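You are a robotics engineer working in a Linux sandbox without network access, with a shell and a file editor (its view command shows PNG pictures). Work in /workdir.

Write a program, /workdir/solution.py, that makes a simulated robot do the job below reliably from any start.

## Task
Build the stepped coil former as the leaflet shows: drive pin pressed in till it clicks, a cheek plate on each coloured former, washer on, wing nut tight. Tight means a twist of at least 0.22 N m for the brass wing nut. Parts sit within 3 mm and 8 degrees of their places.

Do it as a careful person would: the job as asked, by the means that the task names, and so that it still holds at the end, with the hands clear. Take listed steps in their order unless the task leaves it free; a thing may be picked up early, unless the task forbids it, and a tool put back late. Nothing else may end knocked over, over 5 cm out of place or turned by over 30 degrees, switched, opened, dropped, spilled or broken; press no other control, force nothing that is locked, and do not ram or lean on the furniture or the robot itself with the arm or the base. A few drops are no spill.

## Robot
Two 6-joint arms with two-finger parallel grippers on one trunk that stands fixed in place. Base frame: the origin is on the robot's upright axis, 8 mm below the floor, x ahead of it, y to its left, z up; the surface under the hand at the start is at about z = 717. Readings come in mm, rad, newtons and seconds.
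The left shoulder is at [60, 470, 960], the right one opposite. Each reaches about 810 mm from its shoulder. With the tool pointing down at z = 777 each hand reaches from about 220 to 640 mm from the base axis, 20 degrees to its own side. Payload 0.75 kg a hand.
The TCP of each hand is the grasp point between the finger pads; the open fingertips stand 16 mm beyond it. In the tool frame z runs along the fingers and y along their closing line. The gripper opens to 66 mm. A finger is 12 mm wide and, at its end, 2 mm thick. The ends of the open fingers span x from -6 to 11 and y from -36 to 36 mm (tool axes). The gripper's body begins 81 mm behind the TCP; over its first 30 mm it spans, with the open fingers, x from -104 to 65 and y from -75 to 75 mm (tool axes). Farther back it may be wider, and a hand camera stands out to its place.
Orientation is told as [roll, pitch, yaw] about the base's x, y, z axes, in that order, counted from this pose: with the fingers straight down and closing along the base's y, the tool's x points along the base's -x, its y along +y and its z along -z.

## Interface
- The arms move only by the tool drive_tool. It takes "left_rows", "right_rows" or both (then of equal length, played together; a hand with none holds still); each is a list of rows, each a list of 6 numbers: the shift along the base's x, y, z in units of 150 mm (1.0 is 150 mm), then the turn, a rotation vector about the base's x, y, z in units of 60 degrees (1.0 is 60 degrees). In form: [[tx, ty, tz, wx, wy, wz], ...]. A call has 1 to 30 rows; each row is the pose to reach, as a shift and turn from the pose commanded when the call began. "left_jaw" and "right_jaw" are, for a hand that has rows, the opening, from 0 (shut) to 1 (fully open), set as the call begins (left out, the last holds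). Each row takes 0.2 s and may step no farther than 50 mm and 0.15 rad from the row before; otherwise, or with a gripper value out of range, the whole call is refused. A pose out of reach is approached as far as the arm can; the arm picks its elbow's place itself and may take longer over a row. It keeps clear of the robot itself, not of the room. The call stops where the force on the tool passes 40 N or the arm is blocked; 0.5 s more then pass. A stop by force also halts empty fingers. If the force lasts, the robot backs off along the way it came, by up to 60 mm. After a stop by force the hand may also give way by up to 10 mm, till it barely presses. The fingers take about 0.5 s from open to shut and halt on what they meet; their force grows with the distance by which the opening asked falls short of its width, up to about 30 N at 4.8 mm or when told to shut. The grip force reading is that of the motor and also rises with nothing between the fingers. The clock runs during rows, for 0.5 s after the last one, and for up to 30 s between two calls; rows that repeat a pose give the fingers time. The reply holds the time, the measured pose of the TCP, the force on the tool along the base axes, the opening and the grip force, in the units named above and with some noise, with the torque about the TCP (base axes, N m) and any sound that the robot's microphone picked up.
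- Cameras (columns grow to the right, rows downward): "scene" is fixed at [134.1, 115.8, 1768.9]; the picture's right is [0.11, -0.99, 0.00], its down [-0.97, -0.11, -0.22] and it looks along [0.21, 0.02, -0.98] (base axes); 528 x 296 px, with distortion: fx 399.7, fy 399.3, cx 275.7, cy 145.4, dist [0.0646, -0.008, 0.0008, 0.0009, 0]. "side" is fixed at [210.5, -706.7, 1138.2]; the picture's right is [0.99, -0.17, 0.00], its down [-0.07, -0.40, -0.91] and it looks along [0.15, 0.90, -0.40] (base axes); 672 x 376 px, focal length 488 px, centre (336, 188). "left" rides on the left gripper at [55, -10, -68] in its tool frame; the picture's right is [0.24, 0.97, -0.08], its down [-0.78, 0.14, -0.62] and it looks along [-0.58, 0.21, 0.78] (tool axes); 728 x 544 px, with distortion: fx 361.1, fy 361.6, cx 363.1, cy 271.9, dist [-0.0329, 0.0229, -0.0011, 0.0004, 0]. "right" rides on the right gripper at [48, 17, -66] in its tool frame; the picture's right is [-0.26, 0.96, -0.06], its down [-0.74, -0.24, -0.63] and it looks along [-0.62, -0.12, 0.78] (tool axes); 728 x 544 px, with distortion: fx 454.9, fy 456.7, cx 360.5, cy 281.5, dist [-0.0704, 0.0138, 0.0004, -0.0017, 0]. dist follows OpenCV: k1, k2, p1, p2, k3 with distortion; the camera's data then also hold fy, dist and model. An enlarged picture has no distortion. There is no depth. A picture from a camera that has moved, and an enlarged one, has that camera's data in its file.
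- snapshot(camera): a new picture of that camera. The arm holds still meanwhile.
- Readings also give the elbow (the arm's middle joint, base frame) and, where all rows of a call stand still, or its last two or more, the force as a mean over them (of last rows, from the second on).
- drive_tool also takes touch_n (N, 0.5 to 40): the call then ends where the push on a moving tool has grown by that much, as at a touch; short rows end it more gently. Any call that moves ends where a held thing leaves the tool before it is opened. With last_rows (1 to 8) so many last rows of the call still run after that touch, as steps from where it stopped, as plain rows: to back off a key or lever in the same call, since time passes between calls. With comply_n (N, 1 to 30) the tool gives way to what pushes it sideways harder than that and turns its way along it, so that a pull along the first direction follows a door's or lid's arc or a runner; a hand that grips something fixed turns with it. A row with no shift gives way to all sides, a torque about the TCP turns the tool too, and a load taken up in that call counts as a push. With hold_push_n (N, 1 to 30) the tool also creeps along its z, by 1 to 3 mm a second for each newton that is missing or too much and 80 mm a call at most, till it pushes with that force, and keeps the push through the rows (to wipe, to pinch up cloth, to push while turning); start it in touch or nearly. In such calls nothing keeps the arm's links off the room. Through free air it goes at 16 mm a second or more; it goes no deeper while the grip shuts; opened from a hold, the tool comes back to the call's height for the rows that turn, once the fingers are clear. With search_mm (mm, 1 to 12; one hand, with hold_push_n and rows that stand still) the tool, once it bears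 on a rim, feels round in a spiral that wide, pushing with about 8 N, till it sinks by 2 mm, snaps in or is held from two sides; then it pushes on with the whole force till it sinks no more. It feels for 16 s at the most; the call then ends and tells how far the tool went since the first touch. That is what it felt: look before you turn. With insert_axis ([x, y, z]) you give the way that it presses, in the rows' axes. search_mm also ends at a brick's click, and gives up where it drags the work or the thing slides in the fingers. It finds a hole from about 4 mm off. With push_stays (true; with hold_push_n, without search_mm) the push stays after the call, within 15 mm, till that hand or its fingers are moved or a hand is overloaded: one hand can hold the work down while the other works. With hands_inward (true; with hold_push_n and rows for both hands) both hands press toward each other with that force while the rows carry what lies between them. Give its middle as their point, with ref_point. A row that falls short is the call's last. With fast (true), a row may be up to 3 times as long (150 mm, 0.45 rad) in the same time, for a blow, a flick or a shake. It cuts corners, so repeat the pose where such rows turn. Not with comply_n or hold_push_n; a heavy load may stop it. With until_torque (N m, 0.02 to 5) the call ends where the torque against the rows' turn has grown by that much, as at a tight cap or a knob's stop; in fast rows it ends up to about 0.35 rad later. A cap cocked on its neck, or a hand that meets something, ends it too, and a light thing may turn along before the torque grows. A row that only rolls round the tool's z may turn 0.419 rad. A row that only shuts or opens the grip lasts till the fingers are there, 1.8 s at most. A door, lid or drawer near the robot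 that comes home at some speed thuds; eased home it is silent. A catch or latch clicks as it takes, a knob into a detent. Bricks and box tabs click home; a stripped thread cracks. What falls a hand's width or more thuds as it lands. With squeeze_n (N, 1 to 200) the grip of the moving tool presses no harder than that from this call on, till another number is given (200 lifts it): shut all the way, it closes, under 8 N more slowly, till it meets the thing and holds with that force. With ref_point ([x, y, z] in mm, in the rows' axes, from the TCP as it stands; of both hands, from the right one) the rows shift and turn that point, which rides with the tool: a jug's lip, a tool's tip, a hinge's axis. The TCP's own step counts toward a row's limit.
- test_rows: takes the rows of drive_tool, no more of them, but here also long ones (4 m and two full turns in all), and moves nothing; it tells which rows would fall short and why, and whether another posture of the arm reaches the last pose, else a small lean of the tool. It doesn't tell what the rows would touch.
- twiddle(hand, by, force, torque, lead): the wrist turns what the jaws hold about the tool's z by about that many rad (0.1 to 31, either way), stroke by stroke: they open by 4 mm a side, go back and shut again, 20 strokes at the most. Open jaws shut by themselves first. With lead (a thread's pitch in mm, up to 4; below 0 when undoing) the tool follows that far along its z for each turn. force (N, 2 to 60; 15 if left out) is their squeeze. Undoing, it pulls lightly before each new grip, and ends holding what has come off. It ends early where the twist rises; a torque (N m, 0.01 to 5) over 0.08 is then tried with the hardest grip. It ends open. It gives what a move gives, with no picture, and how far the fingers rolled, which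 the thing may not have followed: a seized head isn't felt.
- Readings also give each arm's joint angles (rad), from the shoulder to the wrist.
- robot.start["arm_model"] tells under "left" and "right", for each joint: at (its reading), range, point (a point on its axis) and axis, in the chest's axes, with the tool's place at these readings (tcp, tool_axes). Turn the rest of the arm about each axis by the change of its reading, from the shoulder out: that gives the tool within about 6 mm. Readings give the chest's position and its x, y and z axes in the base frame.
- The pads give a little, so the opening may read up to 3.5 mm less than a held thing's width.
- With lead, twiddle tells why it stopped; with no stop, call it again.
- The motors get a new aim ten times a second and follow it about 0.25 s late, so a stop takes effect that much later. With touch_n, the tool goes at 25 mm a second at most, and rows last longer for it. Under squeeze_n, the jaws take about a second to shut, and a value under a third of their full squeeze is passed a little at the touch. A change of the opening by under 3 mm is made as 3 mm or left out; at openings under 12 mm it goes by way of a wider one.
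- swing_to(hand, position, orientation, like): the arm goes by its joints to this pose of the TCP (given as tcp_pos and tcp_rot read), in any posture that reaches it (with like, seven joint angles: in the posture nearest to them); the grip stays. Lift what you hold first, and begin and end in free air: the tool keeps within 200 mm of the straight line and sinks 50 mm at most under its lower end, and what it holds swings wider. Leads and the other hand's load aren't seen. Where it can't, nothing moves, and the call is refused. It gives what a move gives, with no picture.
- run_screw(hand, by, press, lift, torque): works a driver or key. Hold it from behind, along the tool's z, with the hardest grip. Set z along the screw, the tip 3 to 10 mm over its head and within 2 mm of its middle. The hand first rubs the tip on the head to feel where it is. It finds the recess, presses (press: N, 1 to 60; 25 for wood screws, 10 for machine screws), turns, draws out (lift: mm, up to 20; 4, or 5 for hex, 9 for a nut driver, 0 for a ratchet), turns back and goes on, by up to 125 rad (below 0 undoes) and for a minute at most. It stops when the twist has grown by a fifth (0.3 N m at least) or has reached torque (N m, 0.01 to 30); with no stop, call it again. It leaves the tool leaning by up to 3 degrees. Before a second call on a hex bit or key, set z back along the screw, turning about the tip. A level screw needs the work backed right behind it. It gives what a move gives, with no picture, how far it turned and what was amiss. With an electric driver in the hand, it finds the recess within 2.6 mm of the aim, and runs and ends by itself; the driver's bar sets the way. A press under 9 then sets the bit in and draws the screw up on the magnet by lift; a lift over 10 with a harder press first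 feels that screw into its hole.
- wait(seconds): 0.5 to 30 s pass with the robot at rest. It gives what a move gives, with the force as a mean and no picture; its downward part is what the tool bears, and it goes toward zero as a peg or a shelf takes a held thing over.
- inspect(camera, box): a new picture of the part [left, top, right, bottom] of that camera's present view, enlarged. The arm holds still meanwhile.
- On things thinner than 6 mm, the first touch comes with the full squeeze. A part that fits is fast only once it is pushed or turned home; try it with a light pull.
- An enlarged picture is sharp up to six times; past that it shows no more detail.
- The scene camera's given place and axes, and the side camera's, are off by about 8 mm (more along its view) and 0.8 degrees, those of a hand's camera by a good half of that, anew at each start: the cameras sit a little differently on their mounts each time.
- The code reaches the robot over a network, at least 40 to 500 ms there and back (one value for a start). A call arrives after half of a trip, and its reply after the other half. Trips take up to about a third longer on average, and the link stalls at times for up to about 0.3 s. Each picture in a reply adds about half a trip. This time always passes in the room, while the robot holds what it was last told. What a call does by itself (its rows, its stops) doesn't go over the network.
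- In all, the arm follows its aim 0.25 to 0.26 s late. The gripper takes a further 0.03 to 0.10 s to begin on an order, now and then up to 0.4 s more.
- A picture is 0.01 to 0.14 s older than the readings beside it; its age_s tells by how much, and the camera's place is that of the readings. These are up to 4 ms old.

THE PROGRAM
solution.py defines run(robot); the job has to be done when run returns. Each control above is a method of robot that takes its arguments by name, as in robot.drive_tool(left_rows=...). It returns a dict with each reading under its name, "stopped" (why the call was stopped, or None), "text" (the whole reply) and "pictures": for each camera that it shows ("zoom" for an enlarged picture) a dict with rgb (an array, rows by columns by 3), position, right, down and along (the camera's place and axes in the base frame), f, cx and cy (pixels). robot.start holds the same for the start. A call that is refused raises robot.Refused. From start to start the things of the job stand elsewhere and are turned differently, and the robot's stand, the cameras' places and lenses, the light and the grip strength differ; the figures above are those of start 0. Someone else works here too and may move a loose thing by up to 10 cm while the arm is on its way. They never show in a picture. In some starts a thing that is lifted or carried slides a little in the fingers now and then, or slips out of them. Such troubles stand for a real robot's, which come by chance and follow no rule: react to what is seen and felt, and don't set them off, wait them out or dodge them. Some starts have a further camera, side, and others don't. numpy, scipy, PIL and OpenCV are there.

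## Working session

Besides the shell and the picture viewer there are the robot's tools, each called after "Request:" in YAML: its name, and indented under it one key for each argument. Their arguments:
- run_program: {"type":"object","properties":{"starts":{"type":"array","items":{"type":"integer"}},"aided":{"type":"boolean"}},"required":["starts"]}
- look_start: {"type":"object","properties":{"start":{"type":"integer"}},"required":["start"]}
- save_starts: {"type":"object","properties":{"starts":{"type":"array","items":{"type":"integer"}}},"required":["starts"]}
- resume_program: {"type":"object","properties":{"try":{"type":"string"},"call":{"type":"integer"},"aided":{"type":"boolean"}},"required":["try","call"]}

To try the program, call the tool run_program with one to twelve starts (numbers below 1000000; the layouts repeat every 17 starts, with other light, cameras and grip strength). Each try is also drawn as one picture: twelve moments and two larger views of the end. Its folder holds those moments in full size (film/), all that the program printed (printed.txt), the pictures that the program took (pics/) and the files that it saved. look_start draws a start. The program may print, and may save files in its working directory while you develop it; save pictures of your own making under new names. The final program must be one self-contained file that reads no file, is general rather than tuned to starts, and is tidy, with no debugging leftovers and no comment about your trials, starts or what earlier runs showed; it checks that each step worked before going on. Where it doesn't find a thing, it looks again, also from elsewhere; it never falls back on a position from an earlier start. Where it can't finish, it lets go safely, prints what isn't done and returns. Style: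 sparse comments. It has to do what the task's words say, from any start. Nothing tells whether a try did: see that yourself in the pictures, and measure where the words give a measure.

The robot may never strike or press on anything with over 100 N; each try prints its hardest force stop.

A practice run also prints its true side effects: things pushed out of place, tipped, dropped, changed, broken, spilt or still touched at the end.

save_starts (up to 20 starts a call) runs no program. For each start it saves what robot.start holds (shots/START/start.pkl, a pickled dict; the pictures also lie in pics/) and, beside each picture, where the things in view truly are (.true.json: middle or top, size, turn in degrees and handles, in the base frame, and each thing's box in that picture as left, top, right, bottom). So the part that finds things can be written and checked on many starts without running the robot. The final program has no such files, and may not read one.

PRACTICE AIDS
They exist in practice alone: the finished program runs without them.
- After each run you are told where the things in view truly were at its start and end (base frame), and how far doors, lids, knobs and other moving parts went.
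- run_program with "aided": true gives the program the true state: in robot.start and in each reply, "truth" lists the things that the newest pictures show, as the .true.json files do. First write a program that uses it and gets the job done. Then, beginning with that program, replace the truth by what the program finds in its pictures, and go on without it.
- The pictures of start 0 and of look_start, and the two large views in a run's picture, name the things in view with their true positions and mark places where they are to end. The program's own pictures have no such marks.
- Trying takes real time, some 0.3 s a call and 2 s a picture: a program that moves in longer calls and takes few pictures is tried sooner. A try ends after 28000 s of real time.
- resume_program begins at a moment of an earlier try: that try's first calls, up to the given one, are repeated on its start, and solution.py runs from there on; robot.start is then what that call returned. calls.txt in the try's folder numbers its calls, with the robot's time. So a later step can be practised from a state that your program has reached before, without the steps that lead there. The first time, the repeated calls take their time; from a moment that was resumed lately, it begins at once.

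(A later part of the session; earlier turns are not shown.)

```bash
cd /workdir; ls; ls src dev; wc -l src/* dev/*.py; cat src/p1.py
```

```text
dev
pics
resume.txt
runs
shots
solution.py
src
start0
v
dev:
base.py
build.py
e1.py
e10.py
e11.py
e2.py
e3.py
e4.py
e5.py
e6.py
e7.py
e8.py
e9.py
head.py
kin0.py
lib.py
mont.py
plot.py
sh.py
showrec.py
t1.py
t2.py
t3.py
t4.py
t5.py
t6.py
t7.py
t8.py
t9.py
u1.py
u10.py
u11.py
u2.py
u3.py
u4.py
u5.py
u6.py
u7.py
u8.py
u9.py
vis0.py

src:
p1.py
p2.py
p3.py
p4.py
p5.py
   212 src/p1.py
   192 src/p2.py
   271 src/p3.py
   172 src/p4.py
   164 src/p5.py
    45 dev/base.py
     8 dev/build.py
     9 dev/e1.py
    13 dev/e10.py
    33 dev/e11.py
    19 dev/e2.py
    17 dev/e3.py
    22 dev/e4.py
    25 dev/e5.py
    12 dev/e6.py
    29 dev/e7.py
    31 dev/e8.py
    14 dev/e9.py
    49 dev/head.py
    26 dev/kin0.py
    38 dev/lib.py
    14 dev/mont.py
    14 dev/plot.py
     7 dev/sh.py
     6 dev/showrec.py
    11 dev/t1.py
    37 dev/t2.py
    19 dev/t3.py
    15 dev/t4.py
    12 dev/t5.py
    44 dev/t6.py
    12 dev/t7.py
    39 dev/t8.py
    32 dev/t9.py
    21 dev/u1.py
    29 dev/u10.py
     4 dev/u11.py
    48 dev/u2.py
    23 dev/u3.py
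    23 dev/u4.py
    21 dev/u5.py
    16 dev/u6.py
     5 dev/u7.py
    15 dev/u8.py
    42 dev/u9.py
   136 dev/vis0.py
  2046 total
"""Builds the stepped coil former: drive pin, formers and cheek plates, washer, wing nut.

Lengths are in mm and poses are 4x4 matrices. Things are located by fitting their edges in the
hand cameras' pictures; the same fits calibrate the arms, whose readings are some degrees off.
"""
from collections import namedtuple
from copy import copy
from functools import lru_cache
from itertools import product

import cv2
import numpy as np
from numpy.linalg import inv, norm
from scipy.spatial.transform import Rotation

PI = np.pi
UP = np.array([0.0, 0.0, 1.0])
DOWNWARD = np.diag([-1.0, 1.0, -1.0, 1.0])
OPEN = 66.0
TIP = 16.1
PAD_X = 3.2

# Nominal length, width, corner radius and height; all things share one measured scale.
SIZES = {
    'white': (88, 46, 19.3, 12), 'blue': (81, 41, 17.2, 12), 'green': (74, 36, 15.1, 12),
    'yellow': (67, 31, 13.0, 12), 'red': (60, 26, 10.9, 12), 'cheek': (100, 56, 16, 4),
    'washer': (30, 30, 15, 3), 'nut': (50, 21, 10, 12), 'pin': (6, 6, 3, 94),
    'block': (26, 26, 3, 22), 'mandrel': (130, 100, 12, 30),
}
FORMERS = ('white', 'blue', 'green', 'yellow', 'red')
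WING = ((8.9, 1.1), (16.1, 10.2), (22.2, 10.2), (24.7, 2.9), (20.4, -4.6), (11, -9.9))
PIN_X, PIN_TOP, POST_TOP = 20.0, 80.0, 95.7


# ---------------------------------------------------------------- poses

def unit(v):
    v = np.asarray(v, float)
    return v / (norm(v, axis=-1, keepdims=True) + 1e-12)


def shift(x=0.0, y=0.0, z=0.0):
    T = np.eye(4)
    T[:3, 3] = x, y, z
    return T


def turn(x=0.0, y=0.0, z=0.0):
    T = np.eye(4)
    T[:3, :3] = cv2.Rodrigues(np.array([x, y, z], float))[0]
    return T


def exp6(d):
    return shift(*d[:3]) @ turn(*d[3:])


def log6(T):
    return np.r_[T[:3, 3], Rotation.from_matrix(T[:3, :3]).as_rotvec()]


def at(T):
    return T[:3, 3].copy()


def carry(T, points):
    return np.asarray(points, float) @ T[:3, :3].T + T[:3, 3]


def gap6(A, B):
    """Shift and turn from pose B to pose A, along the base axes."""
    return np.r_[at(A) - at(B), log6(A @ inv(B))[3:]]


def heading(T):
    return np.arctan2(T[1, 0], T[0, 0])


def lean(T):
    return np.arccos(min(abs(T[2, 2]), 1.0))


def level(T):
    return shift(*at(T)) @ turn(z=heading(T))


def wrap(angle, period=2 * PI):
    return (angle + period / 2) % period - period / 2


def facing_like(T, other):
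    return T if abs(wrap(heading(T) - heading(other))) < PI / 2 else T @ turn(z=PI)


# ---------------------------------------------------------------- shapes

# A row of lines: point, tangent, wall, tube radius. A lower edge's wall is the outward normal of
# the side above it times its height. A row of solids: x, length, width, corner, bottom, top.
Shape = namedtuple('Shape', 'lines solids')


def edges(points, tangents, wall=(0, 0, 0), tube=0.0):
    columns = (points, tangents, wall, [tube])
    return np.hstack([np.broadcast_to(c, (len(points), np.shape(c)[-1])) for c in columns])


def line(p, q, n, **more):
    p, q = np.array(p, float), np.array(q, float)
    return edges(p + np.outer((np.arange(n) + 0.5) / n, q - p), unit(q - p), **more)


def ring(r, z, x=0.0, n=24, wall=0.0):
    a = (np.arange(n) + 0.5) * 2 * PI / n
    out = np.c_[np.cos(a), np.sin(a), 0 * a]
    return edges(r * out + [x, 0, z], np.cross(UP, out), wall * out)


def rod(r, bottom, top, x=0.0, n=12):
    return np.vstack([line((x, 0, bottom), (x, 0, top), n, tube=t) for t in (r, -r)])


def outline(length, width, r, z, wall=0.0):
    corners = []
    for k, (sx, sy) in enumerate([(1, 1), (-1, 1), (-1, -1), (1, -1)]):
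        a = (k + np.arange(5) / 4) * PI / 2
        x, y = sx * (length / 2 - r) + r * np.cos(a), sy * (width / 2 - r) + r * np.sin(a)
        corners += list(np.c_[x, y, 0 * a + z])
    return np.vstack([line(p, q, int(np.clip(norm(q - p) / 3.5, 2, 14)), wall=wall * np.cross(unit(q - p), UP))
                      for p, q in zip(corners, corners[1:] + corners[:1])])


def plate(kind, z=0.0):
    length, width, r, height = SIZES[kind]
    if kind == 'washer':
        lines = [ring(r, z, n=48), ring(r, z - height, wall=height), ring(5.5, z, n=32)]
    else:
        lines = [outline(length, width, r, z), outline(length, width, r, z - height, height)[::2],
                 ring(5.3, z), ring(3.3, z, PIN_X, 16), ring(3.3, z, -PIN_X, 16)]
    return lines, [(0, length, width, r, z - height, z)]


def wing_nut():
    lines = [ring(9, 0, n=40), ring(5.3, 0, n=32), ring(10.55, -12, n=32, wall=24)]
    for sx, sy in product((1, -1), repeat=2):
        rim = np.array([(x * sx, 1.6 * sy, z) for x, z in WING])
        lines += [line(rim[0], rim[1], 8), line(rim[1], rim[2], 6)]
        lines += [line(p, q, 5, wall=(0, 10 * sy, 0)) for p, q in zip(rim[2:], rim[3:])]
    return lines, [(0, 18, 18, 9, -12, 0)]


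def mandrel(stack):
    lines = [outline(100, 58, 16, 0), outline(100, 58, 16, -14, 14)[::2], outline(129, 99, 11.6, -15.5)[::2],
             ring(3.93, POST_TOP, n=32)]
    solids = [(0, 100, 58, 16, -14, 0), (0, 10, 10, 5, 0, POST_TOP)]
    z = 0
    for kind in stack[1:]:
        z += SIZES[kind][3]
        more = plate(kind, z)
        lines, solids = lines + more[0], solids + more[1]
    lines.append(rod(5, z + 3, POST_TOP - 2))
    if stack:
        solids.append((PIN_X, 6, 6, 3, 0, PIN_TOP))
    else:
        lines.append(ring(3.05, 0, x=PIN_X))
    return lines, solids


@lru_cache(maxsize=None)
def shape(kind, scale, stack=()):
    """The edges of a thing, about the middle of its top face (of the mandrel: of its foot's)."""
    if kind == 'mandrel':
        lines, solids = mandrel(stack)
    elif kind == 'nut':
        lines, solids = wing_nut()
    elif kind == 'block':
        lines, solids = [outline(26, 26, 3, 0), ring(3.2, 0)], [(0, 26, 26, 3, -22, 0)]
    elif kind == 'pin':
        lines, solids = [rod(3, -92, -2, n=30), ring(1.9, 0, n=20)], [(0, 6, 6, 3, -94, 0)]
    else:
        lines, solids = plate(kind)
    return Shape(np.vstack(lines) * np.r_[[scale] * 3, [1] * 6, scale], np.array(solids) * scale)


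def finger_corners(opening, side, height):
    inner, outer = opening / 2 + 0.094 * height, opening / 2 + 1.68 + 0.435 * height
    back, front = -1.6 - 0.347 * height, 8.44 + 0.202 * height
    return np.array([(x, side * y, TIP - height) for x in (back, front) for y in (inner, outer)])


def fingers(opening):
    lines = []
    for side in (1, -1):
        tip, low, high = (finger_corners(opening, side, h) for h in (0, 22, 30))
        lines += [line(tip[0], tip[2], 8), line(tip[0], high[0], 16), line(tip[3], low[3], 16)]
    return Shape(np.vstack(lines), [])


def outside(points, length, width, r):
    """Distance of points from a rounded rectangle, negative within it."""
    d = np.abs(points[..., :2]) - [length / 2 - r, width / 2 - r]
    return norm(np.maximum(d, 0), axis=-1) + np.minimum(d.max(-1), 0) - r


def hidden(points, eye, solids):
    out = np.zeros(len(points), bool)
    slope = (eye - points) / np.maximum(eye[2] - points[:, 2:], 1)
    for x, length, width, r, bottom, top in solids:
        under = points[:, 2] < top - 0.5
        rise = np.linspace(np.maximum(bottom - points[under, 2], 0.4), top - points[under, 2], 12)
        ray = points[under] + rise[..., None] * slope[under] - [x, 0, 0]
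        out[under] |= outside(ray, length, width, r).min(0) < -0.45
    return out
```

```bash
cd /workdir; cat src/p2.py
```

```text
# ---------------------------------------------------------------- pictures

Fit = namedtuple('Fit', 'pose quality shown info')
FREE = (30, 30, 30, 0.2, 0.2, 0.2)
FLAT = (30, 30, 30, 0.002, 0.002, 0.2)


class Picture:
    """An undistorted picture; cam is the best known pose of its camera."""

    def __init__(self, data):
        self.rgb = np.ascontiguousarray(data['rgb'], np.float32)
        self.light = cv2.GaussianBlur((self.rgb / 255) ** 2.2, (0, 0), 0.8)
        self.f, self.centre = data['f'], np.array([data['cx'], data['cy']]) - 0.5
        self.cam = shift(*data['position'])
        self.cam[:3, :3] = Rotation.from_matrix(np.c_[data['right'], data['down'], data['along']]).as_matrix()
        self.clear = np.pad(np.ones(np.array(self.rgb.shape[:2]) - 6, np.uint8), 3)
        self.arm = self.q = None

    def pixels(self, points):
        """Where points, given in the camera's frame, are shown."""
        return self.f * points[..., :2] / np.maximum(points[..., 2:], 1.0) + self.centre

    def sample(self, uv, image=None):
        uv = np.clip(uv, -9999, 9999).astype(np.float32)
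        return cv2.remap(self.light if image is None else image, uv, None, cv2.INTER_LINEAR,
                         borderMode=cv2.BORDER_REPLICATE)

    def shows(self, uv):
        k = np.clip(np.round(uv), 0, np.array(self.clear.shape[::-1]) - 1).astype(int)
        return self.clear[k[..., 1], k[..., 0]] > 0

    def cover(self, points):
        """Marks what the convex hull of these points, in the camera's frame, hides."""
        uv = self.pixels(points[points[:, 2] > 8])
        if len(uv) > 2:
            hull = cv2.convexHull(np.round(uv).astype(np.int32))
            cv2.fillConvexPoly(self.clear, hull, 0)
            cv2.polylines(self.clear, [hull], True, 0, int(self.f / 40))


def project(pic, lines, T):
    """Points, pixels and picture normals of edges at the pose T in the camera's frame."""
    points, tangents = carry(T, lines[:, :3]), lines[:, 3:6] @ T[:3, :3].T
    points = points + lines[:, 9:] * unit(np.cross(tangents, points))
    uv = pic.pixels(points)
    along = unit(pic.pixels(points + 0.1 * tangents) - uv)
    return points, uv, np.c_[along[:, 1], -along[:, 0]]


def visible(pic, model, T):
    """The edges that the picture can show, and their share of those that face the camera."""
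    points, uv, _ = project(pic, model.lines, T)
    eye, own, walls = at(inv(T)), carry(inv(T), points), model.lines[:, 6:9]
    facing = (np.sum(walls * unit(eye - own), 1) * pic.f > 5 * points[:, 2]) | ~walls.any(1)
    facing &= ~hidden(own, eye, model.solids)
    shown = facing & pic.shows(uv) & (points[:, 2] > 15)
    return model.lines[shown], shown.sum() / max(facing.sum(), 1)


def edge_peaks(pic, uv, normals, reach):
    """Offsets of the three strongest edges across each point, and how far each is trusted."""
    steps = np.arange(-reach - 2, reach + 2.1)
    along = np.c_[-normals[:, 1], normals[:, 0]][:, None]
    across = uv[:, None] + steps[None, :, None] * normals[:, None]
    strips = [pic.sample(across + k * along) for k in (-3, -1.5, 0, 1.5, 3)]
    profile = np.mean(strips, 0)
    slope = norm(profile[:, 2:] - profile[:, :-2], axis=2) / 2
    slope -= 0.08 * norm(strips[4] + strips[3] - strips[1] - strips[0], axis=2)[:, 1:-1]
    a, b, c = slope[:, :-2], slope[:, 1:-1], slope[:, 2:]
    gain = 116 * (profile[:, 2:-2].mean(2) + 0.004) ** -0.55
    power = np.where((b >= a) & (b > c) & pic.shows(across[:, 2:-2]), b * gain, 0)
    offset = steps[2:-2] + np.clip(0.5 * (a - c) / np.minimum(a - 2 * b + c, -1e-9), -0.5, 0.5)
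    best = np.argsort(-power, 1)[:, :3]
    offset, power = np.take_along_axis(offset, best, 1), np.take_along_axis(power, best, 1)
    return offset, np.clip((power - 1.5) / 3, 0, 1) * (0.3 + 0.7 * power / (np.abs(power[:, :1]) + 1e-6))


def fit(pics, model, guess, slack=FREE, reach=4.0):
    """Moves a shape onto the edges within reach; slack tells how far each of its axes may stray."""
    T, prior = guess.copy(), np.diag(np.array(slack, float) ** -2)
    for span in (reach, reach / 2, reach / 4, 0):
        targets, shown = [], 0
        for pic in pics:
            view = inv(pic.cam)
            lines, share = visible(pic, model, view @ T)
            if len(lines) > 8:
                points, uv, normals = project(pic, lines, view @ T)
                pixels = int(np.clip(span * pic.f / points[:, 2].mean(), 3, 60))
                targets.append((pic, view, lines, uv, normals, pixels, *edge_peaks(pic, uv, normals, pixels)))
                shown = max(shown, share)
        if not targets:
            return Fit(T, 0.0, 0.0, prior)
        for narrow in (2, 3, 4, 6):
            info, pull, hits = np.zeros((6, 6)), np.zeros(6), []
            for pic, view, lines, uv0, normals, pixels, offset, trust in targets:
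                C, sigma = view @ T, max(pixels / narrow, 0.7)
                points, uv, _ = project(pic, lines, C)
                miss = offset - np.sum((uv - uv0) * normals, 1)[:, None]
                weight = trust / (1 + (miss / sigma) ** 2) ** 2
                pick = np.arange(len(miss)), np.argmax(weight, 1)
                miss, weight = miss[pick], weight[pick]
                g = np.c_[normals, -np.sum(normals * points[:, :2], 1) / points[:, 2]] * pic.f / points[:, 2:]
                J = np.c_[g @ C[:3, :3], np.cross(points - at(C), g) @ C[:3, :3]]
                info += J.T @ (J * weight[:, None]) / sigma ** 2
                pull += J.T @ (weight * miss) / sigma ** 2
                hits.append((np.abs(miss) < 1.2) & (weight > 0.01))
            T = T @ exp6(np.linalg.solve(info + prior, pull - prior @ log6(inv(guess) @ T)))
    return Fit(T, np.concatenate(hits).mean(), shown, info)


def edge_maps(pic, xs, ys, z):
    """The picture laid on a level plane, as edge strengths in 12 directions."""
    points = carry(inv(pic.cam), np.stack([*np.meshgrid(xs, ys), np.full((len(ys), len(xs)), z)], -1))
    uv = pic.pixels(points)
    blur = 0.35 * pic.f * (xs[1] - xs[0]) / max(pic.cam[2, 3] - z, 50)
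    image = pic.sample(uv, cv2.GaussianBlur(pic.rgb, (0, 0), max(blur, 0.6)))
    valid = cv2.erode((pic.shows(uv) & (points[..., 2] > 20)).astype(np.uint8), np.ones((3, 3)))
    gx, gy = cv2.Sobel(image, -1, 1, 0) / 8, cv2.Sobel(image, -1, 0, 1) / 8
    xx, yy, xy = (gx * gx).sum(2), (gy * gy).sum(2), (gx * gy).sum(2)
    power, maps = valid * (xx + yy) / (xx + yy + 50), []
    for angle in np.arange(12) * PI / 6:
        match = 0.5 + 0.5 * ((xx - yy) * float(np.cos(angle)) + 2 * xy * float(np.sin(angle))) / (xx + yy + 1e-3)
        spread = cv2.dilate(power * np.square(match * match), np.ones((2, 2)))
        maps.append(cv2.GaussianBlur(spread, (0, 0), 0.7))
    return maps


def scan(pic, models, middle, half, step=2.0, count=3, period=PI):
    """For each shape, the level poses about middle at which its top edges fit the picture best."""
    pad = int(max(norm(m.lines[:, :2], axis=1).max() for m in models) / step) + 3
    n = int(half / step)
    grid = np.arange(-n - pad, n + pad + 1) * step
    xs, ys, size = grid + middle[0], grid + middle[1], 2 * n + 1
    maps, results = {}, []
    for model in models:
        lines = model.lines
        upper = (np.abs(lines[:, 5]) < 0.9) & ~lines[:, 6:9].any(1)
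        lines = lines[upper & ~hidden(lines[:, :3], 1e5 * UP, model.solids)][::2]
        heights = 3 * np.round(lines[:, 2] / 3)
        for z in set(heights) - set(maps):
            maps[z] = edge_maps(pic, xs, ys, middle[2] + z)
        turns = max(int(period * norm(lines[:, :2], axis=1).max() / (1.8 * step)), 1)
        best, best_yaw = np.zeros((2, size, size), np.float32)
        for yaw in np.arange(turns) * period / turns:
            cells = np.round(carry(turn(z=yaw), lines[:, :3])[:, :2] / step + 0.5).astype(int) + pad
            ways = np.round((np.arctan2(lines[:, 4], lines[:, 3]) + yaw) * 12 / PI + 6).astype(int) % 12
            score = np.zeros((size, size), np.float32)
            for (x, y), way, z in zip(cells, ways, heights):
                score += maps[z][way][y:y + size, x:x + size]
            best_yaw[score > best] = yaw
            np.maximum(best, score, out=best)
        found = []
        for _ in range(count):
            y, x = np.unravel_index(np.argmax(best), best.shape)
            if best[y, x] > 0.25 * len(lines):
                found.append(shift(xs[x + pad], ys[y + pad], middle[2]) @ turn(z=best_yaw[y, x]))
            cv2.circle(best, (int(x), int(y)), int(14 / step), 0, -1)
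        results.append(found)
    return results


def scan_upright(pics, radius, length, middle, half, count=6):
    """Poses about middle, the height of its top, at which the pictures agree on a standing rod."""
    grid = np.arange(-half, half + 0.1, 1.0)
    xs, ys = np.meshgrid(grid + middle[0], grid + middle[1])
    votes, voters = np.zeros((2, *xs.shape), np.float32)
    for pic in pics:
        view = inv(pic.cam)
        rows, columns = np.indices(pic.clear.shape)
        upright = unit(pic.f * view[:2, 2] - (np.dstack([columns, rows]) - pic.centre) * view[2, 2])
        across = np.float32(upright[..., ::-1] * [1, -1])
        soft = cv2.GaussianBlur(pic.rgb, (0, 0), 0.9)
        gx, gy = cv2.Sobel(soft, -1, 1, 0) / 8, cv2.Sobel(soft, -1, 0, 1) / 8
        power = np.sum((gx * across[..., :1] + gy * across[..., 1:]) ** 2, 2)
        other = np.sum(gx * gx + gy * gy, 2) - power
        strength = cv2.dilate(power / (power + 12 * other + 12), np.ones((3, 3)))
        for z in middle[2] - np.linspace(0.05, 0.95, 10) * length:
            points = carry(view, np.dstack([xs, ys, np.full_like(xs, z)]))
            uv = pic.pixels(points)
            side = pic.sample(uv, across) * radius * pic.f / np.maximum(points[..., 2:], 20)
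            shown = pic.shows(uv) & (points[..., 2] > 20)
            votes += shown * np.sqrt(pic.sample(uv + side, strength) * pic.sample(uv - side, strength))
            voters += shown
    score, found = votes / (voters + 8), []
    for _ in range(count):
        y, x = np.unravel_index(np.argmax(score), score.shape)
        found.append(shift(xs[y, x], ys[y, x], middle[2]))
        cv2.circle(score, (int(x), int(y)), 10, 0, -1)
    return found
```

```bash
cd /workdir; cat src/p3.py
```

```text
# ---------------------------------------------------------------- arms

class Trouble(Exception):
    """A step did not work."""


JOINTS = [0, 1, 3, 4, 5, 6]
ERROR_SPREAD = np.array([0.04, 0.02, 0.02, 0.04, 0.04, 0.04, 3, 3, 3, 0.01, 0.01, 0.01, 0.5, 0.5, 0.5, 0.01, 0.01, 0.01])
PLAY = np.array([5.3, 13, 6.7, 1.6, 1.7, 4.5]) / 1000
STIFFNESS = np.array([220, 220, 270, 120, 120, 60]) * 1000
SAG = np.array([0, 55, 13, 36, -21, 0]) / 1e6
ROW_UNITS = np.repeat([150, PI / 3], 3)


class Arm:
    """One arm. Poses are those of the true fingers; q holds the joint angles as read."""

    def __init__(self, robot, side):
        self.robot, self.side = robot, side
        model, chest = robot.start['arm_model'][side], np.array(robot.start['chest position'])
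        self.zero, self.limits = np.array(model['at'])[JOINTS], np.array(model['range'])[JOINTS]
        self.points, self.axes = np.array(model['point'])[JOINTS] + chest, unit(np.array(model['axis'])[JOINTS])
        self.flange = shift(*(model['tcp'] + chest))
        self.flange[:3, :3] = Rotation.from_matrix(np.transpose(model['tool_axes'])).as_matrix()
        self.shoulder = self.points[1]
        self.out = np.sign(self.shoulder[1])
        self.error = np.zeros(18)
        self.lead, self.moves_here = np.zeros(6), 0
        self.read(robot.start)
        self.given_mount = self.mount = inv(self.forward(self.q)[0]) @ Picture(robot.start['pictures'][side]).cam
        self.frame = [0, 0, *robot.start['pictures'][side]['rgb'].shape[1::-1]]
        self.load = self.held = None

    def read(self, reply):
        T = shift(*reply[self.side + '_tcp_pos'])
        T[:3, :3] = Rotation.from_euler('xyz', reply[self.side + '_tcp_rot']).as_matrix()
        self.q = self.solve(T @ DOWNWARD, np.array(reply[self.side + '_joint angles'])[JOINTS])[0]
        self.width, self.force = reply[self.side + '_width'], np.array(reply[self.side + '_force'])
        return reply

    def forward(self, q):
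        """Tool pose and Jacobian of the arm as it is drawn."""
        T, axes, points = np.eye(4), [], []
        for axis, point, angle in zip(self.axes, self.points, q - self.zero):
            axes.append(T[:3, :3] @ axis)
            points.append(carry(T, point))
            joint = turn(*(axis * angle))
            joint[:3, 3] = point - joint[:3, :3] @ point
            T = T @ joint
        T = T @ self.flange
        return T, np.hstack([np.cross(axes, at(T) - points), axes]).T

    def solve(self, goal, q):
        for _ in range(30):
            T, J = self.forward(q)
            step = np.linalg.lstsq(J, gap6(goal, T), rcond=1e-7)[0]
            size = np.abs(step).max()
            q = q + step * min(1, 0.5 / (size + 1e-12))
            if size < 1e-5:
                return q, True
        return q, False

    def base(self):
        return shift(*self.shoulder) @ exp6(self.error[6:12]) @ shift(*-self.shoulder)

    def pose(self, q=None):
        q = self.q if q is None else q
        return self.base() @ self.forward(q + self.error[:6])[0] @ exp6(self.error[12:])

    def joints(self, goal, near=None):
        """Joint readings that put the fingers at goal, or None where they cannot get there."""
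        goal = inv(self.base()) @ goal @ inv(exp6(self.error[12:]))
        wrist = carry(goal @ inv(self.flange), self.points[4]) - self.shoulder
        if not 200 < norm(wrist) < 598:
            return None
        if near is None:
            near = np.array([0, 0.5, 1.3, 0, 1.2, 0])
            reach = at(self.forward(near)[0]) - self.shoulder
            near[0] = wrap(np.arctan2(wrist[1], wrist[0]) - np.arctan2(reach[1], reach[0])) * self.axes[0, 2]
            T, J = self.forward(near)
            near[5] = wrap(heading(goal) - heading(T)) * np.sign(J[5, 5])
        q, found = self.solve(goal, near + self.error[:6])
        q = q - self.error[:6]
        q[5] = wrap(q[5])
        free = np.all((q > self.limits[:, 0] + 0.05) & (q < self.limits[:, 1] - 0.05))
        return q if found and free and q[4] > 0.15 else None

    def strain(self, goal):
        """How awkward a pose is for the arm; infinite out of reach."""
        q = self.joints(goal)
        if q is None or abs(q[5]) > 2.8:
            return np.inf
        stretch = norm(carry(goal @ inv(self.flange), self.points[4]) - self.shoulder)
        return 0.02 * q[5] ** 2 + max(stretch - 560, 0) ** 2 / 400 + 3 * max(0.6 - q[4], 0) + 0.5 * abs(q[3])

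    def sensitivity(self, q, point):
        """How a thing seen at point shifts and turns with each of the arm's errors."""
        T, J = self.pose(q), self.forward(q + self.error[:6])[1]
        J = np.hstack([J, np.eye(6), np.kron(np.eye(2), T[:3, :3])])
        pivots = np.repeat([at(T), self.shoulder, at(T)], 6, 0)
        J[:3] += np.cross(J[3:].T, point - pivots).T
        return J

    def way(self, goal, step):
        """Joint readings along the straight line to goal, easing in and out."""
        end = self.joints(goal)
        if end is None:
            raise Trouble(f'the {self.side} hand cannot reach {at(goal).round()}')
        start, change = at(self.pose()), end - self.q
        swing = max(norm(self.forward(self.q + k * change)[1][3:] @ change) for k in (0, 0.5, 1))
        n = int(1.6 * max(norm(at(goal) - start) / step, swing / 0.11)) + 1
        path = []
        for part in (1 - np.cos(np.arange(1, n) * PI / n)) / 2:
            q = self.q + part * change
            T = self.pose(q)
            T[:3, 3] = start + part * (at(goal) - start)
            straight = self.joints(T, q)
            path.append(q if straight is None else straight)
        return path + [end]

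    def command(self, q):
        """The pose to ask for, so that the arm sags to these joint readings."""
        return self.forward(q + SAG * self.forward(q)[1][2])[0]

    def drive(self, path, pressing=False, **options):
        """Follows joint readings; each joint's command leads it by the play of its friction."""
        while path:
            part, path = path[:26], path[26:]
            before, start, rows = self.command(self.q + self.lead), self.q, []
            for k, q in enumerate(part):
                lead = PLAY * np.clip((q - (part[k - 2] if k > 1 else start)) / 4e-4, -1, 1)
                rows.append(gap6(self.command(q + lead), before))
            n = int(max(norm(rows[0][:3]) / 45, norm(rows[0][3:]) / 0.14)) + 1
            rows = [rows[0] * k / n for k in range(1, n)] + rows + rows[-1:]
            reply = self.send((rows / ROW_UNITS).tolist(), **options)
            self.lead = q + lead - self.q
            log('drive', side=self.side, q0=start, aim=q, lead=lead, q=self.q, n=len(rows), reply=reply)  #DEV
            if reply['stopped']:
                self.lead = np.zeros(6)
                break
            if not pressing:
                self.moves_here = 1 if norm(q - start) > 0.15 else min(self.moves_here + 1, 3)
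                self.lead += (lead - self.lead) / self.moves_here
        return reply

    def send(self, rows, opening=None, **options):
        options[self.side + '_rows'] = rows
        if opening is not None:
            options[self.side + '_jaw'] = float(np.clip(opening / OPEN, 0, 1))
        return self.read(self.robot.drive_tool(**options))

    def jaws(self, opening, **options):
        return self.send([[0.0] * 6] * 3, opening, **options)

    def move(self, goal, step=33, **options):
        reply = self.drive(self.way(goal, step), **options)
        if reply['stopped'] and not options.get('pressing'):
            raise Trouble(f"the {self.side} arm was stopped: {reply['stopped']}")
        return reply

    def settle(self, goal, tolerance=0.6, tries=6, point=(0, 0, TIP)):
        """Moves until a point of the hand rests where goal puts it; its height matters less."""
        for _ in range(tries):
            miss = carry(goal, point) - carry(self.pose(), point)
            note('   settle', miss)  #DEV
            if norm(miss * [1, 1, 0.4]) < tolerance:
                break
            self.move(goal, 12)

    def windup(self, force):
        """How far each joint gives while the hand pushes straight down."""
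        return -self.forward(self.q)[1][2] * force / STIFFNESS

    def press(self, goal, force, then=(), **options):
        """Pushes straight down at goal, and keeps the push through any further poses."""
        path, windup = self.way(goal, 3), self.windup(force)
        wound = np.clip(self.lead - np.clip(self.lead, -PLAY, PLAY), *np.sort([0 * windup, 0.7 * windup], 0))
        more = [self.joints(T, path[-1]) for T in then]
        parts = np.linspace(0, 1, len(path) + 3)[1:]
        path = [q + wound + part * (windup - wound) for q, part in zip(path + 2 * path[-1:], parts)]
        return self.drive(path + [q + windup for q in more if q is not None], pressing=True, **options)

    def travel(self, goal, height, **options):
        """Goes up to a height, across and down again."""
        here = self.pose()
        if here[2, 3] < height - 8:
            self.move(shift(z=height - here[2, 3]) @ here)
        self.move(shift(z=max(height - goal[2, 3], 0)) @ goal, **options)
        if goal[2, 3] < height - 1:
            self.move(goal)

    def clear_of_robot(self, q):
        """Whether the robot itself is out of the way of these joint readings."""
        before, goal = self.forward(self.q + self.lead)[0], self.forward(q)[0]
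        stops = [self.forward(self.q + part * (q - self.q))[0] for part in (0.25, 0.5, 0.75, 1)]
        stops = [shift(z=max(before[2, 3] - T[2, 3], 0) * (1 - k / 4)) @ T for k, T in enumerate(stops)]
        rows = [(gap6(T, before) / ROW_UNITS).tolist() for T in stops + [goal, shift(-10, 0, -8) @ goal]]
        return 'fall short' not in self.robot.test_rows(**{self.side + '_rows': rows})['text']

    def look(self):
        return self.adopt(self.robot.inspect(camera=self.side, box=self.frame)['pictures']['zoom'])

    def adopt(self, data):
        pic = Picture(data)
        pic.arm, pic.q = self, self.solve(pic.cam @ inv(self.given_mount), self.q)[0]
        pic.cam = self.pose(pic.q) @ self.mount
        return pic

    def cover_fingers(self, pic):
        for side in (1, -1):
            corners = np.vstack([finger_corners(self.width, side, h) for h in range(0, 100, 10)])
            pic.cover(carry(inv(self.mount), corners))

    def find_mount(self, pics):
        """Places the camera against the open fingers, which stand still in the mean picture."""
        mean = copy(pics[0])
        mean.light = np.mean([pic.light for pic in pics], 0)
        mean.cam = self.given_mount
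        slack = (10, 10, 10, 0.01, 0.01, 0.01)
        fits = [fit([mean], fingers(self.width), shift(x, y), slack, 7) for x, y in product((-7, 0, 7), repeat=2)]
        best = max(fits, key=lambda f: f.quality)
        if best.quality < 0.6:
            raise Trouble(f'the {self.side} camera does not show its fingers')
        self.mount = inv(best.pose) @ self.given_mount
        return best


Sighting = namedtuple('Sighting', 'pic mark seen info')


def calibrate(arms, sightings, scale):
    """Finds the arms' errors and the things' scale at which all sightings of each thing agree."""
    def placed(o):
        T = o.seen.copy()
        T[:3, 3] *= scale
        return o.pic.arm.pose(o.pic.q) @ o.pic.arm.mount @ T

    marks = {o.mark: level(placed(o)) for o in sightings}
    first = 18 * len(arms) + 1
    column = {mark: first + 6 * k for k, mark in enumerate(marks)}
    floor = np.diag([0.15] * 3 + [0.0005] * 3) ** 2
    for tolerance in (400, 100, 30, 10, 5, 3, 3, 3):
        stiffness = np.r_[np.tile(ERROR_SPREAD, len(arms)) ** -2, 0.04 ** -2, np.full(6 * len(marks), 1e-6)]
        strain = np.r_[np.concatenate([arm.error for arm in arms]), scale - 0.97, np.zeros(6 * len(marks))]
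        for mark, T in marks.items():
            tilt = log6(inv(level(T)) @ T)[3:5]
            k = column[mark] + 3
            strain[k:k + 2], stiffness[k:k + 2] = tilt, 1e6 / (1 + (norm(tilt) * 1e3 / tolerance) ** 2) ** 2
        H, pull, misses = np.diag(stiffness), -stiffness * strain, []
        for o in sightings:
            arm, T = o.pic.arm, placed(o)
            mark, own = marks[o.mark], np.kron(np.eye(2), T[:3, :3].T)
            J = np.zeros((6, len(pull)))
            k = 18 * arms.index(arm)
            J[:, k:k + 18] = arm.sensitivity(o.pic.q, at(T))
            J[:3, first - 1] = T[:3, :3] @ o.seen[:3, :3].T @ at(o.seen)
            J[:, column[o.mark]:column[o.mark] + 6] = -np.kron(np.eye(2), mark[:3, :3])
            J, miss = own @ J, own @ gap6(T, facing_like(mark, T))
            weight = inv(inv(o.info) + floor)
            misses.append(miss)
            weight = weight / (1 + miss @ weight @ miss / tolerance ** 2)
            H += J.T @ weight @ J
            pull -= J.T @ weight @ miss
        step = np.linalg.solve(H, pull)
        for k, arm in enumerate(arms):
            arm.error = arm.error + step[18 * k:18 * k + 18]
        scale += step[first - 1]
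        marks = {mark: T @ exp6(step[column[mark]:column[mark] + 6]) for mark, T in marks.items()}
    return round(scale, 4), marks, np.array(misses)
```

```bash
cd /workdir; cat src/p4.py
```

```text
# ---------------------------------------------------------------- the bench

LANDMARKS = FORMERS + ('cheek', 'mandrel')
STOCK = {**dict.fromkeys(SIZES, 1), 'cheek': len(FORMERS)}
# Nominal height of each thing's top over the table while it lies ready on its board.
READY = {**dict.fromkeys(FORMERS, 20), 'cheek': 22, 'washer': 21, 'nut': 20, 'block': 30, 'mandrel': 30, 'pin': 102}


class Thing:
    def __init__(self, kind, pose):
        self.kind, self.pose = kind, pose


def apart(A, B):
    return norm(A[:2, 3] - B[:2, 3])


class Bench:
    """Knows where things are, and looks for them."""

    def __init__(self, robot):
        self.robot = robot
        self.arms = [Arm(robot, 'left'), Arm(robot, 'right')]
        self.scale, self.table = 0.97, 712.0
        self.things, self.stack = [], ()

    def shape(self, kind):
        return shape(kind, self.scale, self.stack if kind == 'mandrel' else ())

    def every(self, kind):
        return [thing for thing in self.things if thing.kind == kind]

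    def cruise(self, arm):
        """The height at which the hand and its load pass over the post."""
        hang = TIP + (78 if arm.load and arm.load.kind == 'pin' else 8)
        return self.table + (READY['mandrel'] + POST_TOP) * self.scale + hang + 18

    def park(self, arm):
        place = shift(arm.shoulder[0] + 250, arm.shoulder[1] + 20 * arm.out, self.table + 270) @ DOWNWARD
        if norm(at(place) - at(arm.pose())) > 40:
            arm.travel(place, self.cruise(arm))

    def make_way(self, arm, goal):
        for other in self.arms:
            near = min(apart(other.pose(), T) for T in (goal, arm.pose())) < 380
            if other is not arm and (near or other.pose()[1, 3] * other.out < 150):
                self.park(other)

    def go(self, arm, goal, **options):
        self.make_way(arm, goal)
        arm.travel(goal, self.cruise(arm), **options)

    def look(self, arm):
        pic = arm.look()
        arm.cover_fingers(pic)
        return pic

    def hull(self, kind):
        length, width, r, height = np.array(SIZES[kind]) * self.scale
        return np.vstack([outline(length, width, 0.99 * r, z)[:, :3] for z in (0, -height)])

    def cover_load(self, pic):
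        arm = pic.arm
        if arm.load:
            pic.cover(carry(inv(arm.mount) @ arm.held, self.hull(arm.load.kind)))
        return pic

    def viewpoint(self, arm, place, roll, distance=270, sway=0.0):
        """A pose from which the hand's camera looks down on a place, as steeply as the arm allows."""
        spot = at(arm.mount) + distance * unit([-0.42, -arm.mount[1, 3] / 83, 1])
        yaw = np.arctan2(place[1] - arm.shoulder[1], place[0] - arm.shoulder[0]) + roll
        for tilt, short in product((0.3, 0.1, -0.1, -0.35), (0, 0.12)):
            x, y = place[:2] + short * (arm.shoulder[:2] - place[:2])
            T = shift(x, y, self.table + 20) @ turn(z=yaw) @ turn(sway, tilt) @ DOWNWARD @ shift(*-spot)
            if 200 < T[0, 3] < max(place[0] + 40, 480) and arm.joints(T) is not None:
                return T
        return None

    def middle_of(self, pic):
        ray = pic.cam[:3, :3] @ [0, -0.25 if pic.arm else 0, 1]
        return (at(pic.cam) + ray * (self.table - pic.cam[2, 3]) / ray[2])[:2]

    def landmarks_in(self, pic):
        found, middle = [], self.middle_of(pic)
        for kinds, count, period in ((FORMERS, 2, PI), (['cheek'], 5, PI), (['mandrel'], 1, 2 * PI)):
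            models = [self.shape(kind) for kind in kinds]
            top = self.table + READY[kinds[0]] * self.scale
            for kind, model, poses in zip(kinds, models, scan(pic, models, [*middle, top], 220, 2.5, count, period)):
                found += [(kind, fit([pic], model, T, FREE, 6)) for T in poses]
        kept = []
        for kind, f in sorted(found, key=lambda item: -item[1].quality):
            if f.quality > 0.8 and f.shown > 0.7 and all(apart(f.pose, g.pose) > 20 for _, g in kept):
                kept.append((kind, f))
        return kept

    def sighting(self, pic, thing, f):
        seen = inv(pic.cam) @ f.pose
        seen[:3, 3] /= self.scale
        return Sighting(pic, thing, seen, f.info)

    def adjust(self, pics, sightings):
        self.scale, marks, misses = calibrate(self.arms, sightings, self.scale)
        note('cal', len(sightings), self.scale, np.median(np.abs(misses), 0) * [1, 1, 1, 57, 57, 57])  #DEV
        for thing, T in marks.items():
            thing.pose = T
        self.table = np.median([T[2, 3] - READY[thing.kind] * self.scale for thing, T in marks.items()])
        for pic in pics:
            pic.cam = pic.arm.pose(pic.q) @ pic.arm.mount

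    def survey(self):
        """Looks over the bench from many sides, calibrates both arms and lists the things."""
        pics, sightings = [], []
        for arm in self.arms:
            far = 430 if arm.out > 0 else -270
            ys = np.linspace(far, 70, 4)
            views = [(350, ys[0], 0, 290, 0), (350, ys[1], -0.9, 260, 0.2), (380, ys[2], -1.9, 280, -0.1),
                     (330, ys[1], -2.5, 230, 0), (330, ys[2], -0.6, 230, -0.2), (380, ys[3], 0, 280, 0),
                     (380, ys[2], 0.7, 260, 0.2), (380, ys[0], 1.5, 270, -0.2), (340, ys[1], 2.4, 280, 0.1),
                     (350, ys[3], 1.0, 260, 0)]
            own = []
            for x, y, *how in views:
                T = self.viewpoint(arm, np.array([x, y]), *how)
                if T is not None:
                    self.go(arm, T, opening=OPEN)
                    own.append(arm.look())
            arm.find_mount(own)
            for pic in own:
                arm.cover_fingers(pic)
                pic.cam = arm.pose(pic.q) @ arm.mount
                pics.append(pic)
                found = self.landmarks_in(pic)
                for kind, f in found:
                    known = [thing for thing in self.every(kind) if apart(thing.pose, f.pose) < 35]
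                    if not known:
                        self.things.append(Thing(kind, f.pose))
                    sightings.append(self.sighting(pic, (known or self.things)[-1], f))
                if found:
                    self.adjust(pics, sightings)
        sightings = []
        for pic, thing in product(pics, self.things):
            f = fit([pic], self.shape(thing.kind), thing.pose, FREE, 1.5)
            if f.quality > 0.8 and f.shown > 0.7:
                sightings.append(self.sighting(pic, thing, f))
        if min(sum(o.pic.arm is arm for o in sightings) for arm in self.arms) < 8:
            raise Trouble('too few parts are in view')
        self.adjust(pics, sightings)
        latest, self.things = dict.fromkeys(o.mark for o in sightings[::-1]), []
        for thing in latest:
            if len(self.every(thing.kind)) < STOCK[thing.kind]:
                self.things.append(thing)
        for kind, arm in (('washer', 0), ('block', 1), ('nut', 1), ('pin', 1)):
            T = self.spot(kind, [pic for pic in pics if pic.arm is self.arms[arm]])
            if T is not None:
                self.things.append(Thing(kind, T))
        for pic in pics: show('survey', pic, [(self.shape(t.kind), t.pose) for t in self.things])  #DEV
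        note('table', self.table, [(t.kind, at(t.pose).round().tolist()) for t in self.things])  #DEV

    def spot(self, kind, pics):
        """The pose at which the pictures together best show a thing of this kind, or None."""
        model, top = self.shape(kind), self.table + READY[kind] * self.scale
        if kind == 'pin':
            middle = np.mean([self.middle_of(pic) for pic in pics], 0)
            poses = scan_upright(pics, 3 * self.scale, 94 * self.scale, [*middle, top], 330, 10)
            poses = [T for T in poses if all(apart(T, post.pose) > 40 for post in self.every('mandrel'))]
        else:
            poses = [T for pic in pics for T in scan(pic, [model], [*self.middle_of(pic), top], 200, 1.25, 2)[0]]
        fits = [fit(pics, model, T, (3, 3, 3, 0.002, 0.002, 0.2), 2) for T in poses]
        best = max(fits, key=lambda f: f.quality * (f.shown > 0.7), default=None)
        note('spot', kind, sorted([round(float(f.quality), 2) for f in fits])[::-1])  #DEV
        return best.pose if best and best.quality > 0.55 else None
```

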